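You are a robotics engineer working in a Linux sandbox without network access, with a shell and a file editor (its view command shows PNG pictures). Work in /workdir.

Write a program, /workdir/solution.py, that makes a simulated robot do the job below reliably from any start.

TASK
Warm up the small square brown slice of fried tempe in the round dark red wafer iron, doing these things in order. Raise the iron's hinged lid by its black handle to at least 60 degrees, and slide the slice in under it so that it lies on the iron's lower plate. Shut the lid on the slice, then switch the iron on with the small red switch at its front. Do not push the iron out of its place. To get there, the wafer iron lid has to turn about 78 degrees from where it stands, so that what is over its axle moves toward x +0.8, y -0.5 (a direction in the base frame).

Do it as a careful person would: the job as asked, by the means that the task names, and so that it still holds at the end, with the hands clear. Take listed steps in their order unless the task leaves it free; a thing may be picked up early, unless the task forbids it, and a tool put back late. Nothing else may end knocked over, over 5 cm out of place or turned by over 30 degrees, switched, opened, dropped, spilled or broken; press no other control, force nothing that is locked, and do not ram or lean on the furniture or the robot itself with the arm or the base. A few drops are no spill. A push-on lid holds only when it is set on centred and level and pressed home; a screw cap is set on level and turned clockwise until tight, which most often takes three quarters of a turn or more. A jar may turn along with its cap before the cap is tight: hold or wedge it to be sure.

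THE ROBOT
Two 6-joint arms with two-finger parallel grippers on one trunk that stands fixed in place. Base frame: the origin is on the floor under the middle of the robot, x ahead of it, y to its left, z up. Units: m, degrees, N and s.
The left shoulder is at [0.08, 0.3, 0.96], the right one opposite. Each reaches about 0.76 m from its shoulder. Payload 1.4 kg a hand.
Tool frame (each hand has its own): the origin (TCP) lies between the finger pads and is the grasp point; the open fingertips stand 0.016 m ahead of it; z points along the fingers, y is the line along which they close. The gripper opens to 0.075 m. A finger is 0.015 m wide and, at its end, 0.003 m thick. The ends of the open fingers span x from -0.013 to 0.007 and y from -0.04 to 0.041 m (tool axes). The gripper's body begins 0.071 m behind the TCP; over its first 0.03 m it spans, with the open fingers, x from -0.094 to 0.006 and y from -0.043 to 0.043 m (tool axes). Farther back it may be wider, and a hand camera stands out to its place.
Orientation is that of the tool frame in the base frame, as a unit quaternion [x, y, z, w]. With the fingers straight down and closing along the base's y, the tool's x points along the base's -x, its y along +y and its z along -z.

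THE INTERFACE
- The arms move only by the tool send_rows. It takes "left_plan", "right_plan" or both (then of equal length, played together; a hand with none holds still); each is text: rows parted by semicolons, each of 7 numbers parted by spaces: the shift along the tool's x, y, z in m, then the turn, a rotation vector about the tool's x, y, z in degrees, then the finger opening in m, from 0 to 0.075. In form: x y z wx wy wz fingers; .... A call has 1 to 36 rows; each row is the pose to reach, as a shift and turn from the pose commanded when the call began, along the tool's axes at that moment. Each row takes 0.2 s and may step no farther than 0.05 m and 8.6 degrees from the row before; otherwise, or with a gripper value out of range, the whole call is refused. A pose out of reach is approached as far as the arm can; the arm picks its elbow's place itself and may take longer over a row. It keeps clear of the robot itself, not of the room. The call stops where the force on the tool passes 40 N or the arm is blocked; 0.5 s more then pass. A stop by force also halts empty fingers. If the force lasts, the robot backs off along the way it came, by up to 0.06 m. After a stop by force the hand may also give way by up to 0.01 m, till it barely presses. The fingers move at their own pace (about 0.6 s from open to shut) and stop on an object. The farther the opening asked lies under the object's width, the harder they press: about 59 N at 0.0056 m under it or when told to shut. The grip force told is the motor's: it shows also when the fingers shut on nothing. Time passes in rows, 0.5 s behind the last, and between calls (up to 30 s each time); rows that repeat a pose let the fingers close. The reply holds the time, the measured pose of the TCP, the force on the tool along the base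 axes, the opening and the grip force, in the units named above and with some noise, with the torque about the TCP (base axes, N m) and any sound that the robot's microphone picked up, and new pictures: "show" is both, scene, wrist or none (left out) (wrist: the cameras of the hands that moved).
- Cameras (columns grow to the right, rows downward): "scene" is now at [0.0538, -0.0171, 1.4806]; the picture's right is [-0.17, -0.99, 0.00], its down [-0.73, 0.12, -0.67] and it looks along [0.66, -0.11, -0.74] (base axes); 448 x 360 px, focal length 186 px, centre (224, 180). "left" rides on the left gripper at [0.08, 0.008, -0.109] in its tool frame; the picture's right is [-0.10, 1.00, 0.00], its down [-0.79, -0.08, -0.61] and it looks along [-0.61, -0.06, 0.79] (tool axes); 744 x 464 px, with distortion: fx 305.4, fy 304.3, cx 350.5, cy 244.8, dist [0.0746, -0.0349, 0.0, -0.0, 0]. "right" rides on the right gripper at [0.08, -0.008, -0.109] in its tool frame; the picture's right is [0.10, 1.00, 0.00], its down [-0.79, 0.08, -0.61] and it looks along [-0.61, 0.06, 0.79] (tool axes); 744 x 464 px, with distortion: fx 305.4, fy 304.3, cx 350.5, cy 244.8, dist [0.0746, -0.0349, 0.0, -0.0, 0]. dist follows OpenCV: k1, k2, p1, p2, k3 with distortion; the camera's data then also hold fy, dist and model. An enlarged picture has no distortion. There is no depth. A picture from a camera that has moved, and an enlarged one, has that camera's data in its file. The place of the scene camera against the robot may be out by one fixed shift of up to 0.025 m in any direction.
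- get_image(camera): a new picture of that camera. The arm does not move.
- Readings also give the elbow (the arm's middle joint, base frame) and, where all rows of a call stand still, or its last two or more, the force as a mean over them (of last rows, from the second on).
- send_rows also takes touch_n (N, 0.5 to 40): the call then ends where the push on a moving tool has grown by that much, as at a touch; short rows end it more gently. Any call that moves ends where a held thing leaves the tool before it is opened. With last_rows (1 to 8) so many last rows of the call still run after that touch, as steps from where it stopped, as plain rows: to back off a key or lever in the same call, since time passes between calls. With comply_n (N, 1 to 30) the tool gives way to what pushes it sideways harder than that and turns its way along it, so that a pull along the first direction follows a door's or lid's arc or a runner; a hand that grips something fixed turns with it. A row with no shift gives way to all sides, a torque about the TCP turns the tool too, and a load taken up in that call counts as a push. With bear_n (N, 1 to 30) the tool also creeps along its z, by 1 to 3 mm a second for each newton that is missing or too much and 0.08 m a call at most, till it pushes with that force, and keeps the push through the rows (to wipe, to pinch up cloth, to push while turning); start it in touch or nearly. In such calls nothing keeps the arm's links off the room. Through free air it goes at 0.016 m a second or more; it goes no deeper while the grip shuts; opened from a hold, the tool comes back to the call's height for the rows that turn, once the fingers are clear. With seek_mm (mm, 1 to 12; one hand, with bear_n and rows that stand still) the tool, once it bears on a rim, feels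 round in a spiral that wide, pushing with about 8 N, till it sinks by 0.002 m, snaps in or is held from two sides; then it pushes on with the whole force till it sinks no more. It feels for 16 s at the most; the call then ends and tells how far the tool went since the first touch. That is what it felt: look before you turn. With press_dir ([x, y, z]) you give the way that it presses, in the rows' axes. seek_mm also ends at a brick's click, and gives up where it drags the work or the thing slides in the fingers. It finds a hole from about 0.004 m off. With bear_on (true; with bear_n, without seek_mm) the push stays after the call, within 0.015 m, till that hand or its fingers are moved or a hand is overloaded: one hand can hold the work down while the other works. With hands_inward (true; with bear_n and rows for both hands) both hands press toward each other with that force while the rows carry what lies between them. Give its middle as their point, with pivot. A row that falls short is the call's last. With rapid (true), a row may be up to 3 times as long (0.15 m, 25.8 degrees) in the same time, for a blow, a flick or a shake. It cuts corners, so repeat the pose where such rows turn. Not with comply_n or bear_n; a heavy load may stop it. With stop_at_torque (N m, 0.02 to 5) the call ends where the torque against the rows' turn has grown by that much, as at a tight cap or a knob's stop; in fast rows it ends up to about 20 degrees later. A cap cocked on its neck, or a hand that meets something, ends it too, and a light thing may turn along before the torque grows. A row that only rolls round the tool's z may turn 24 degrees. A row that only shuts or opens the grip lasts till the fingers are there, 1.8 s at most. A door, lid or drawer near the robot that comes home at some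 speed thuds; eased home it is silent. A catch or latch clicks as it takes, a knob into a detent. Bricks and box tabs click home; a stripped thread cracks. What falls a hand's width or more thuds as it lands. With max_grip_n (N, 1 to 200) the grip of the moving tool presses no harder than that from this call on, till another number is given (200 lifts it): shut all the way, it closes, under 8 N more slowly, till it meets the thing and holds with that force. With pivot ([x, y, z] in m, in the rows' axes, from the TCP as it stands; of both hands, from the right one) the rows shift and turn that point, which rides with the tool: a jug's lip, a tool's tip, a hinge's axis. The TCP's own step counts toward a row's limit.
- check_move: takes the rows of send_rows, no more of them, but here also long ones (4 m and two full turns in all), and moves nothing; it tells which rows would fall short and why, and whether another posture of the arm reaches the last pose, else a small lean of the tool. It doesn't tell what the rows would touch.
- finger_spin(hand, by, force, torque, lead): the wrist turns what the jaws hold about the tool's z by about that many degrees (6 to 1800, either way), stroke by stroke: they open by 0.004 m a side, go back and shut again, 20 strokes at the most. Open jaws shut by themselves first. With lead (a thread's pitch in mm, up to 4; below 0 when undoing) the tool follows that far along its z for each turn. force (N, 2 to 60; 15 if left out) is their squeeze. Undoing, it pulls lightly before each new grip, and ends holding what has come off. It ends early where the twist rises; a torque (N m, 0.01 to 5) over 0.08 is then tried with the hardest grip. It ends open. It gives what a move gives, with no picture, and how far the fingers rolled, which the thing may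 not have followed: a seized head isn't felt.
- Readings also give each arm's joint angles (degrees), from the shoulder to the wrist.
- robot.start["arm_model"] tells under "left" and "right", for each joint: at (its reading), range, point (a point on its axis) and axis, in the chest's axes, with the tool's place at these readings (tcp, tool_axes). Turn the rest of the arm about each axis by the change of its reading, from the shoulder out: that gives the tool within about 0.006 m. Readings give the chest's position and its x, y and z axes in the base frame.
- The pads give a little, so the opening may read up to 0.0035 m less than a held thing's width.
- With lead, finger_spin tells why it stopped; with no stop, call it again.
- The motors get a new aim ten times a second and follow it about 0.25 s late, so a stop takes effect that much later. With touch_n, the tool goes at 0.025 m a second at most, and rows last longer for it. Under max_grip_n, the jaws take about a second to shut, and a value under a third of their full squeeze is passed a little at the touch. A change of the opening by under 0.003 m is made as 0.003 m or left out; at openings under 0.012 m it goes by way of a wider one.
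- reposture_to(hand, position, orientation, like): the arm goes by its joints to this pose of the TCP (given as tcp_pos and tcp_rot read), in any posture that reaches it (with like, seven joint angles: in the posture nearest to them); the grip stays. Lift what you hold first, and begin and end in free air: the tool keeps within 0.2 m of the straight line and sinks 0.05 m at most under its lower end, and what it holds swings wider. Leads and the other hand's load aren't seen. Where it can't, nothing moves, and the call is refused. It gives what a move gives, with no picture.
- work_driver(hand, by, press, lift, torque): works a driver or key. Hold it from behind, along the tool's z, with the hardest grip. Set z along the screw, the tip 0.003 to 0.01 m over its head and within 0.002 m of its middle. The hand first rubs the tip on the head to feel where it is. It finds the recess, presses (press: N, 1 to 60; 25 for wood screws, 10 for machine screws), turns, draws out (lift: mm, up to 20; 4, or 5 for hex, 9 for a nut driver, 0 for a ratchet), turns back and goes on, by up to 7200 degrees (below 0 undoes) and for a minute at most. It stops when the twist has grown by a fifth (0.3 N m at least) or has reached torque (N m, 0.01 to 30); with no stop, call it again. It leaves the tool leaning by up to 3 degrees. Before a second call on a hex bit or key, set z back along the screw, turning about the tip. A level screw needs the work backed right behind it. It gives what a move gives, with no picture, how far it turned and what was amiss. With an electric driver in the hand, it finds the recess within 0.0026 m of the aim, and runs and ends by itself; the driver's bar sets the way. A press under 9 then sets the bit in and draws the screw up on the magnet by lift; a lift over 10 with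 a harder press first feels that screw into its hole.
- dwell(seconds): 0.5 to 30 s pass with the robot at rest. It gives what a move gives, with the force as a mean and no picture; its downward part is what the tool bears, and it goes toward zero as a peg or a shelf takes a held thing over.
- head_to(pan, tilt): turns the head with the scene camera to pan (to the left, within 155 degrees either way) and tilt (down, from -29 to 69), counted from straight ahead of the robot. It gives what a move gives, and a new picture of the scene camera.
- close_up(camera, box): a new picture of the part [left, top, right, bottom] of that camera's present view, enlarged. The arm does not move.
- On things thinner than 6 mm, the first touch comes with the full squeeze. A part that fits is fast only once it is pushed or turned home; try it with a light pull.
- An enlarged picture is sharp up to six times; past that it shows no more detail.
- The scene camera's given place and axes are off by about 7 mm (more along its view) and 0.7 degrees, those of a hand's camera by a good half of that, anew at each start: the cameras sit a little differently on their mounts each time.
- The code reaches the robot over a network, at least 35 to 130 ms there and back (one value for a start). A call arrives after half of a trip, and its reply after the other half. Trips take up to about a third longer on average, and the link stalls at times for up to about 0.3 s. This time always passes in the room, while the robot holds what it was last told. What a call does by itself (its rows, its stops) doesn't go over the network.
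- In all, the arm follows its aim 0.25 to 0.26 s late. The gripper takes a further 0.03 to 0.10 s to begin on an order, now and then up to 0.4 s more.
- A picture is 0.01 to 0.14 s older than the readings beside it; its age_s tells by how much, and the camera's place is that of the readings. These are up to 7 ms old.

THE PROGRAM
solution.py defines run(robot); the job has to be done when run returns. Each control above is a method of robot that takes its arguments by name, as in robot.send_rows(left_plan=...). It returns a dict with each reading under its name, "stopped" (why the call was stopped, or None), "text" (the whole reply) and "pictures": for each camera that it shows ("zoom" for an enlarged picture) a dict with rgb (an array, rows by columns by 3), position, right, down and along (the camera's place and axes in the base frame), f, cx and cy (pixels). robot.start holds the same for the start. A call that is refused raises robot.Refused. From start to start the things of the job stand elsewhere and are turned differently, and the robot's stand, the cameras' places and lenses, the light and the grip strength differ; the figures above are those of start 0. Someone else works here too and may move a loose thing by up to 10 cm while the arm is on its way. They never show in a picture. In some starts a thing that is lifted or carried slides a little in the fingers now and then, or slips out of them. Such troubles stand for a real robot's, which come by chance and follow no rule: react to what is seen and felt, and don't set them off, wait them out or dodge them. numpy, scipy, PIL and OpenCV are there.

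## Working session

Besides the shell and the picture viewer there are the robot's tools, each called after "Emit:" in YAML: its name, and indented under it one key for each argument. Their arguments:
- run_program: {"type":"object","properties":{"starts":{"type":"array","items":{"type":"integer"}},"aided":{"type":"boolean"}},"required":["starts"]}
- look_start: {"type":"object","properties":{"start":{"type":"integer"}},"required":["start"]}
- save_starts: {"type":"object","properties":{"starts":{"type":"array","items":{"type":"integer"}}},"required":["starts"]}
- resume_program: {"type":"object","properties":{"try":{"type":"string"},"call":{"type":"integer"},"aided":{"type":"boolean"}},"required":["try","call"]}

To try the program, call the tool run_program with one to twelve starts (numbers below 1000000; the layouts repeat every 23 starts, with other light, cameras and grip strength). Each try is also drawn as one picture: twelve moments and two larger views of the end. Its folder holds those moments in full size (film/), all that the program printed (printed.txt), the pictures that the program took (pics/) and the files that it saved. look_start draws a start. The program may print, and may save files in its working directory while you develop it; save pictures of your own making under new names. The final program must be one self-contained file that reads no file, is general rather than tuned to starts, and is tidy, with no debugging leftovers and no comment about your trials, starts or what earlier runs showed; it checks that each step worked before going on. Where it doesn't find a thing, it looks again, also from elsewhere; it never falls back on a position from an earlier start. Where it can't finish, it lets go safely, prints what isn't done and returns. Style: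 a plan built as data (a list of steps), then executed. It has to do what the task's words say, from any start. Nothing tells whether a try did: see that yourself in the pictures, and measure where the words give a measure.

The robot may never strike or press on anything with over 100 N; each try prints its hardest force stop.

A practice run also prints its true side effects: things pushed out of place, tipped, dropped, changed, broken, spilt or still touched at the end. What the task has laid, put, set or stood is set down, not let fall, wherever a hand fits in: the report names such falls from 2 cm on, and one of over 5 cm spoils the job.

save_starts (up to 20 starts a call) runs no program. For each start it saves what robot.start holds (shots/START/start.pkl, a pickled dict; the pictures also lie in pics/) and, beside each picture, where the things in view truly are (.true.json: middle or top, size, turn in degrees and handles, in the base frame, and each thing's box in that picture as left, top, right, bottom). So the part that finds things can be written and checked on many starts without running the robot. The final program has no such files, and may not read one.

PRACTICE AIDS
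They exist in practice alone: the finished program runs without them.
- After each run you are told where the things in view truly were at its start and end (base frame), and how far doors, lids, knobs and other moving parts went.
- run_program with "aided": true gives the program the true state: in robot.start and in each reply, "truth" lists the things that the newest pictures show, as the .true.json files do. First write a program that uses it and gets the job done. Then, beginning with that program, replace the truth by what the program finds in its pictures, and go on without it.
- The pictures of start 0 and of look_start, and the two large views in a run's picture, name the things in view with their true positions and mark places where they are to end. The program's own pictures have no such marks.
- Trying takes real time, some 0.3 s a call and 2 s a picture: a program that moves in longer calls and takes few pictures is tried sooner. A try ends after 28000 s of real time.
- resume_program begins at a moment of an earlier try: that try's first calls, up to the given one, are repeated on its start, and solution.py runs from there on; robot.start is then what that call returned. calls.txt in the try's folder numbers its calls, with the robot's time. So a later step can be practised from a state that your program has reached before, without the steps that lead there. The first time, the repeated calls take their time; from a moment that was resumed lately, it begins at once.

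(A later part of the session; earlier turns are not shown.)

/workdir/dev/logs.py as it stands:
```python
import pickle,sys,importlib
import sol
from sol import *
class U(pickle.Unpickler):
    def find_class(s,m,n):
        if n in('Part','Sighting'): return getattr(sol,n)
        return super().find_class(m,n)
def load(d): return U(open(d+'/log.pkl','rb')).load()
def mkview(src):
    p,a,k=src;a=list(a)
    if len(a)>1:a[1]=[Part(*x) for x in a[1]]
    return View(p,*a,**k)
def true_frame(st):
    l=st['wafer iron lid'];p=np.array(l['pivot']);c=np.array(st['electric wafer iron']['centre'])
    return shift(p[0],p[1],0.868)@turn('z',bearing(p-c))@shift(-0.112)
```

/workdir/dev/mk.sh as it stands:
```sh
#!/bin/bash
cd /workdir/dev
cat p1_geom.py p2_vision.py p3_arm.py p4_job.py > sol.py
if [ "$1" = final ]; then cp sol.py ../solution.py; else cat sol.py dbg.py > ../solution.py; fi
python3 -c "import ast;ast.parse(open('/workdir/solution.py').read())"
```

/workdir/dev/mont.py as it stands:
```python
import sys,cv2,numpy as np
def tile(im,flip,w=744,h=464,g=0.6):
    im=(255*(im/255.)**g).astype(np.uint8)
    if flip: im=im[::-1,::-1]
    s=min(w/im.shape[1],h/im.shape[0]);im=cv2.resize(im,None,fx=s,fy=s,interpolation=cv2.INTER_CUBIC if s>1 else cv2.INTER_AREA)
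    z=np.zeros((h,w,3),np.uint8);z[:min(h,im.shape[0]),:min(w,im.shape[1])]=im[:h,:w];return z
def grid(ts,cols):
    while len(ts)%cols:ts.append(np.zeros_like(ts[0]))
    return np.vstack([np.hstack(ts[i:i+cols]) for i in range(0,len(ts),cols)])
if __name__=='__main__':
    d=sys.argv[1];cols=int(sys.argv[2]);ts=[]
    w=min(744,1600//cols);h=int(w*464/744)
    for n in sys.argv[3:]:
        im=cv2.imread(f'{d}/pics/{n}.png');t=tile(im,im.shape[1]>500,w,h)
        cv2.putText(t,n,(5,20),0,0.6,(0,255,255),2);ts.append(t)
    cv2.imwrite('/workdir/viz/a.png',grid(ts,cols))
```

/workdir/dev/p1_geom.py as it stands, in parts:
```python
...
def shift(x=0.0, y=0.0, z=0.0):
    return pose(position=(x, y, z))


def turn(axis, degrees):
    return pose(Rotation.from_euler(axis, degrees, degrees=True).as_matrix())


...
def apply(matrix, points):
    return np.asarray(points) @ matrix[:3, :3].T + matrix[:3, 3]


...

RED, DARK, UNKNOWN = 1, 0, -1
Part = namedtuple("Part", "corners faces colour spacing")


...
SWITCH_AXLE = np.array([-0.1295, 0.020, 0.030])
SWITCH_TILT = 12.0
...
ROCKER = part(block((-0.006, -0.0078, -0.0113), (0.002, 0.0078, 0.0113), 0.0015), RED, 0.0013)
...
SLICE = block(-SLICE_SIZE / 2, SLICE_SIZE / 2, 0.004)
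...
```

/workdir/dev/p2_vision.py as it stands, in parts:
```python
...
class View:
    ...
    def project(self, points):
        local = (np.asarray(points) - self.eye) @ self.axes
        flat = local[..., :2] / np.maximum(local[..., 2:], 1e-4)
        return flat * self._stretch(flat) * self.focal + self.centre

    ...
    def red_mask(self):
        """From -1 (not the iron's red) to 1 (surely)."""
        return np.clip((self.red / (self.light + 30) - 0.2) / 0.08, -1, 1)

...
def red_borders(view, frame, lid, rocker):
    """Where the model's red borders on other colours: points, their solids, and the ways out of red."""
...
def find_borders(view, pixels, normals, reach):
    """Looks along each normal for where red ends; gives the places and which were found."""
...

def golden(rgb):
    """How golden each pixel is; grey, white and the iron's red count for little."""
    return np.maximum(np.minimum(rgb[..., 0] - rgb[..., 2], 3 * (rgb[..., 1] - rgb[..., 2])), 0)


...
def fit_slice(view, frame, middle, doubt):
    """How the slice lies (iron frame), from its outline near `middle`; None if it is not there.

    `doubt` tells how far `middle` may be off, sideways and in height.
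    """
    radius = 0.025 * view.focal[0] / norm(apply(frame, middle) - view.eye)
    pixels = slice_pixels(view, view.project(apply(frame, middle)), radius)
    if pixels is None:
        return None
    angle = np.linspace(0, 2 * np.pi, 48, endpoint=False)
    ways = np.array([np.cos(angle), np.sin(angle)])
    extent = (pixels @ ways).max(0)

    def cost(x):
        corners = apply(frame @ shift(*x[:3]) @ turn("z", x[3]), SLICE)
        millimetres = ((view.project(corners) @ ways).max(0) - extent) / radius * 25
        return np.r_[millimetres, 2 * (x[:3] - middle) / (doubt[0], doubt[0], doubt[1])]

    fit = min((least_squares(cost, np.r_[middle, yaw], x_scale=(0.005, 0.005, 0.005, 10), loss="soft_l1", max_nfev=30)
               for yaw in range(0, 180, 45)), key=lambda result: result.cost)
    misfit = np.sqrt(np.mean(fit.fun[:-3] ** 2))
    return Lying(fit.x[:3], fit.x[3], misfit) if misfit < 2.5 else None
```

```bash
cd /workdir/dev; python3 - <<'E'
s=open('p2_vision.py').read()
s=s.replace('''    angle = np.linspace(0, 2 * np.pi, 48, endpoint=False)
    ways = np.array([np.cos(angle), np.sin(angle)])
    extent = (pixels @ ways).max(0)

    def cost(x):
        corners = apply(frame @ shift(*x[:3]) @ turn("z", x[3]), SLICE)
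        millimetres = ((view.project(corners) @ ways).max(0) - extent) / radius * 25
''','''    seen = extent(pixels)

    def cost(x):
        corners = apply(frame @ shift(*x[:3]) @ turn("z", x[3]), SLICE)
        millimetres = (extent(view.project(corners)) - seen) / radius * 25
''')
s=s.replace('''def golden(rgb):''','''def extent(pixels):
    """How far the pixels reach in each direction of the compass."""
    return (pixels @ COMPASS.T).max(0)


def switch_is_on(view, frame):
    """Which way the rocker is tipped, told by its outline; None if it is not plain to see."""
    shapes = [view.project(apply(frame @ shift(*SWITCH_AXLE) @ turn("y", tilt), ROCKER.corners))
              for tilt in (-SWITCH_TILT, SWITCH_TILT)]
    _, labels, _, middles = cv2.connectedComponentsWithStats((view.red_mask() > 0).astype(np.uint8))
    patch = labels == norm(middles - shapes[0].mean(0), axis=1).argmin()
    seen = extent(np.argwhere(patch)[:, ::-1])
    slack = np.c_[COMPASS, np.ones(len(COMPASS))]
    off, on = (norm(error - slack @ np.linalg.lstsq(slack, error, rcond=None)[0])
               for error in (extent(shape) - seen for shape in shapes))
    print('      rocker',off/7,on/7,patch.sum())
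    return None if min(off, on) > 0.8 * max(off, on) else bool(on < off)


def golden(rgb):''')
open('p2_vision.py','w').write(s)
s=open('p1_geom.py').read()
s=s.replace('''RED, DARK, UNKNOWN = 1, 0, -1
''','''RED, DARK, UNKNOWN = 1, 0, -1
COMPASS = np.array([(np.cos(a), np.sin(a)) for a in np.linspace(0, 2 * np.pi, 48, endpoint=False)])
''')
s=s.replace('''    angle = np.linspace(0, 2 * np.pi, 48, endpoint=False)
    return np.vstack([np.c_[r * np.cos(angle), r * np.sin(angle), np.full(48, z)] for r, z in rings])''','''    return np.vstack([np.c_[radius * COMPASS, np.full(len(COMPASS), z)] for radius, z in rings])''')
open('p1_geom.py','w').write(s)
E
./mk.sh
cat > t2.py <<'E'
from logs import *
import glob,mont
L,F=load('../runs/011_start0');ts=[];done=set()
for name,n,src,a,k,r,st in F:
    if name=='fit_iron' and n>=46 and n not in done:
        done.add(n);v=mkview(src);fr=r[0];sw=st['wafer iron switch']['now'];print(n,sw,switch_is_on(v,fr))
        c=v.project(apply(fr,SWITCH_AXLE));S=5
        im=cv2.resize(cv2.getRectSubPix(src[0]['rgb'][...,::-1].copy(),(70,70),tuple(c)),None,fx=S,fy=S,interpolation=cv2.INTER_CUBIC);im=(255*(im/255.)**.6).astype(np.uint8)
        p=v.project(apply(fr@shift(*SWITCH_AXLE)@turn('y',sw),ROCKER.corners));p=((p-c)*S+175).astype(np.int32);cv2.polylines(im,[cv2.convexHull(p)],True,(0,255,0));ts.append(im)
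cv2.imwrite('../viz/a.png',mont.grid([ts[i] for i in(1,2,3,-1)],4))
E
python3 t2.py
```

```text
      rocker 1.0007100467712229 2.0567317396891815 204
46 -12.0 False
      rocker 0.5418705202851549 1.838735454558002 1105
48 -12.0 False
      rocker 0.6780307031527827 2.0601225837392536 1277
49 -12.0 False
      rocker 0.7650628710395305 2.4448057428277985 1352
50 -12.0 False
      rocker 1.2981707380959797 2.4333922765054674 1192
51 -12.0 False
      rocker 2.3079008497745224 1.9470551228535926 1069
52 -11.4 None
      rocker 4.616816786525996 2.3525386655763545 1161
53 11.9 True
      rocker 2.788274723487308 1.1121318413970207 1072
54 12.0 True
      rocker 2.147090942025506 0.6625763405923466 1261
55 12.0 True
```

View /workdir/viz/a.png

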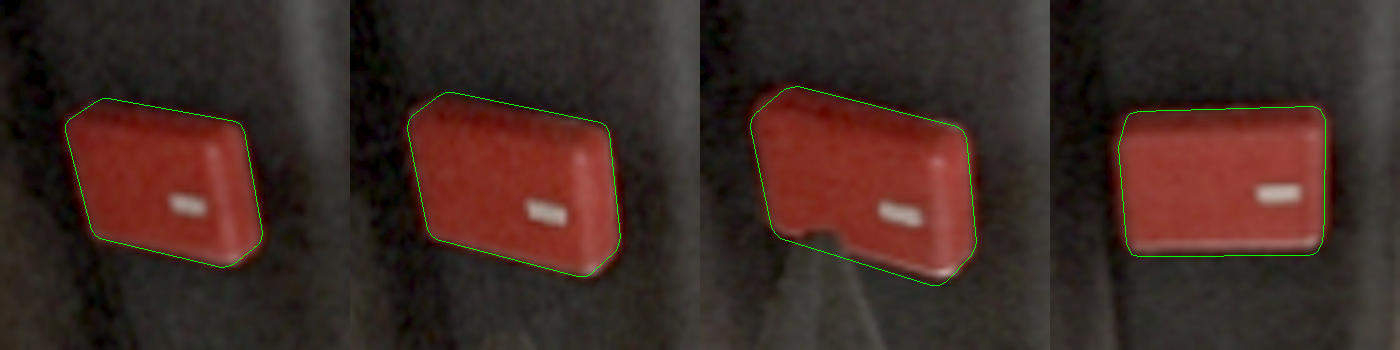

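```bash
cd /workdir/dev; cat >> logs.py <<'E'
def overlay(v,src,fr,lid,rocker=-12,S=1):
    im=src[0]['rgb'][...,::-1].copy();im=(255*(im/255.)**.6).astype(np.uint8)
    pts,solid,normals=red_borders(v,fr,lid,rocker);px=v.project(apply(fr,pts));pl,found=find_borders(v,px,normals,3)
    ok=found&(np.abs(((pl-px)*normals).sum(1))<1.5)
    for p,o,f in zip(px,ok,found):cv2.circle(im,tuple(int(round(x)) for x in p),1,(0,255,0) if o else (0,255,255) if f else (255,0,0),-1)
    return im[::-1,::-1].copy() if im.shape[1]>500 else cv2.resize(im,(744,464))
E
cat > t3.py <<'E'
from logs import *
import mont,sys
L,F=load(sys.argv[1]);ts=[];want=[int(x) for x in sys.argv[2:]]
for w in want:
    c=[f for f in F if f[0]=='fit_iron' and f[1]==w];name,n,src,a,k,r,st=max(c,key=lambda f:f[5][2])
    v=mkview(src);t=overlay(v,src,r[0],r[1],st.get('wafer iron switch',{}).get('now',-12));cv2.putText(t,'%d %.2f'%(n,r[2]),(5,20),0,0.6,(0,255,255),2);ts.append(t)
cv2.imwrite('../viz/a.png',mont.grid(ts,2))
E
python3 t3.py ../runs/011_start0 50 55 9 38
```

```text
(no output)
```

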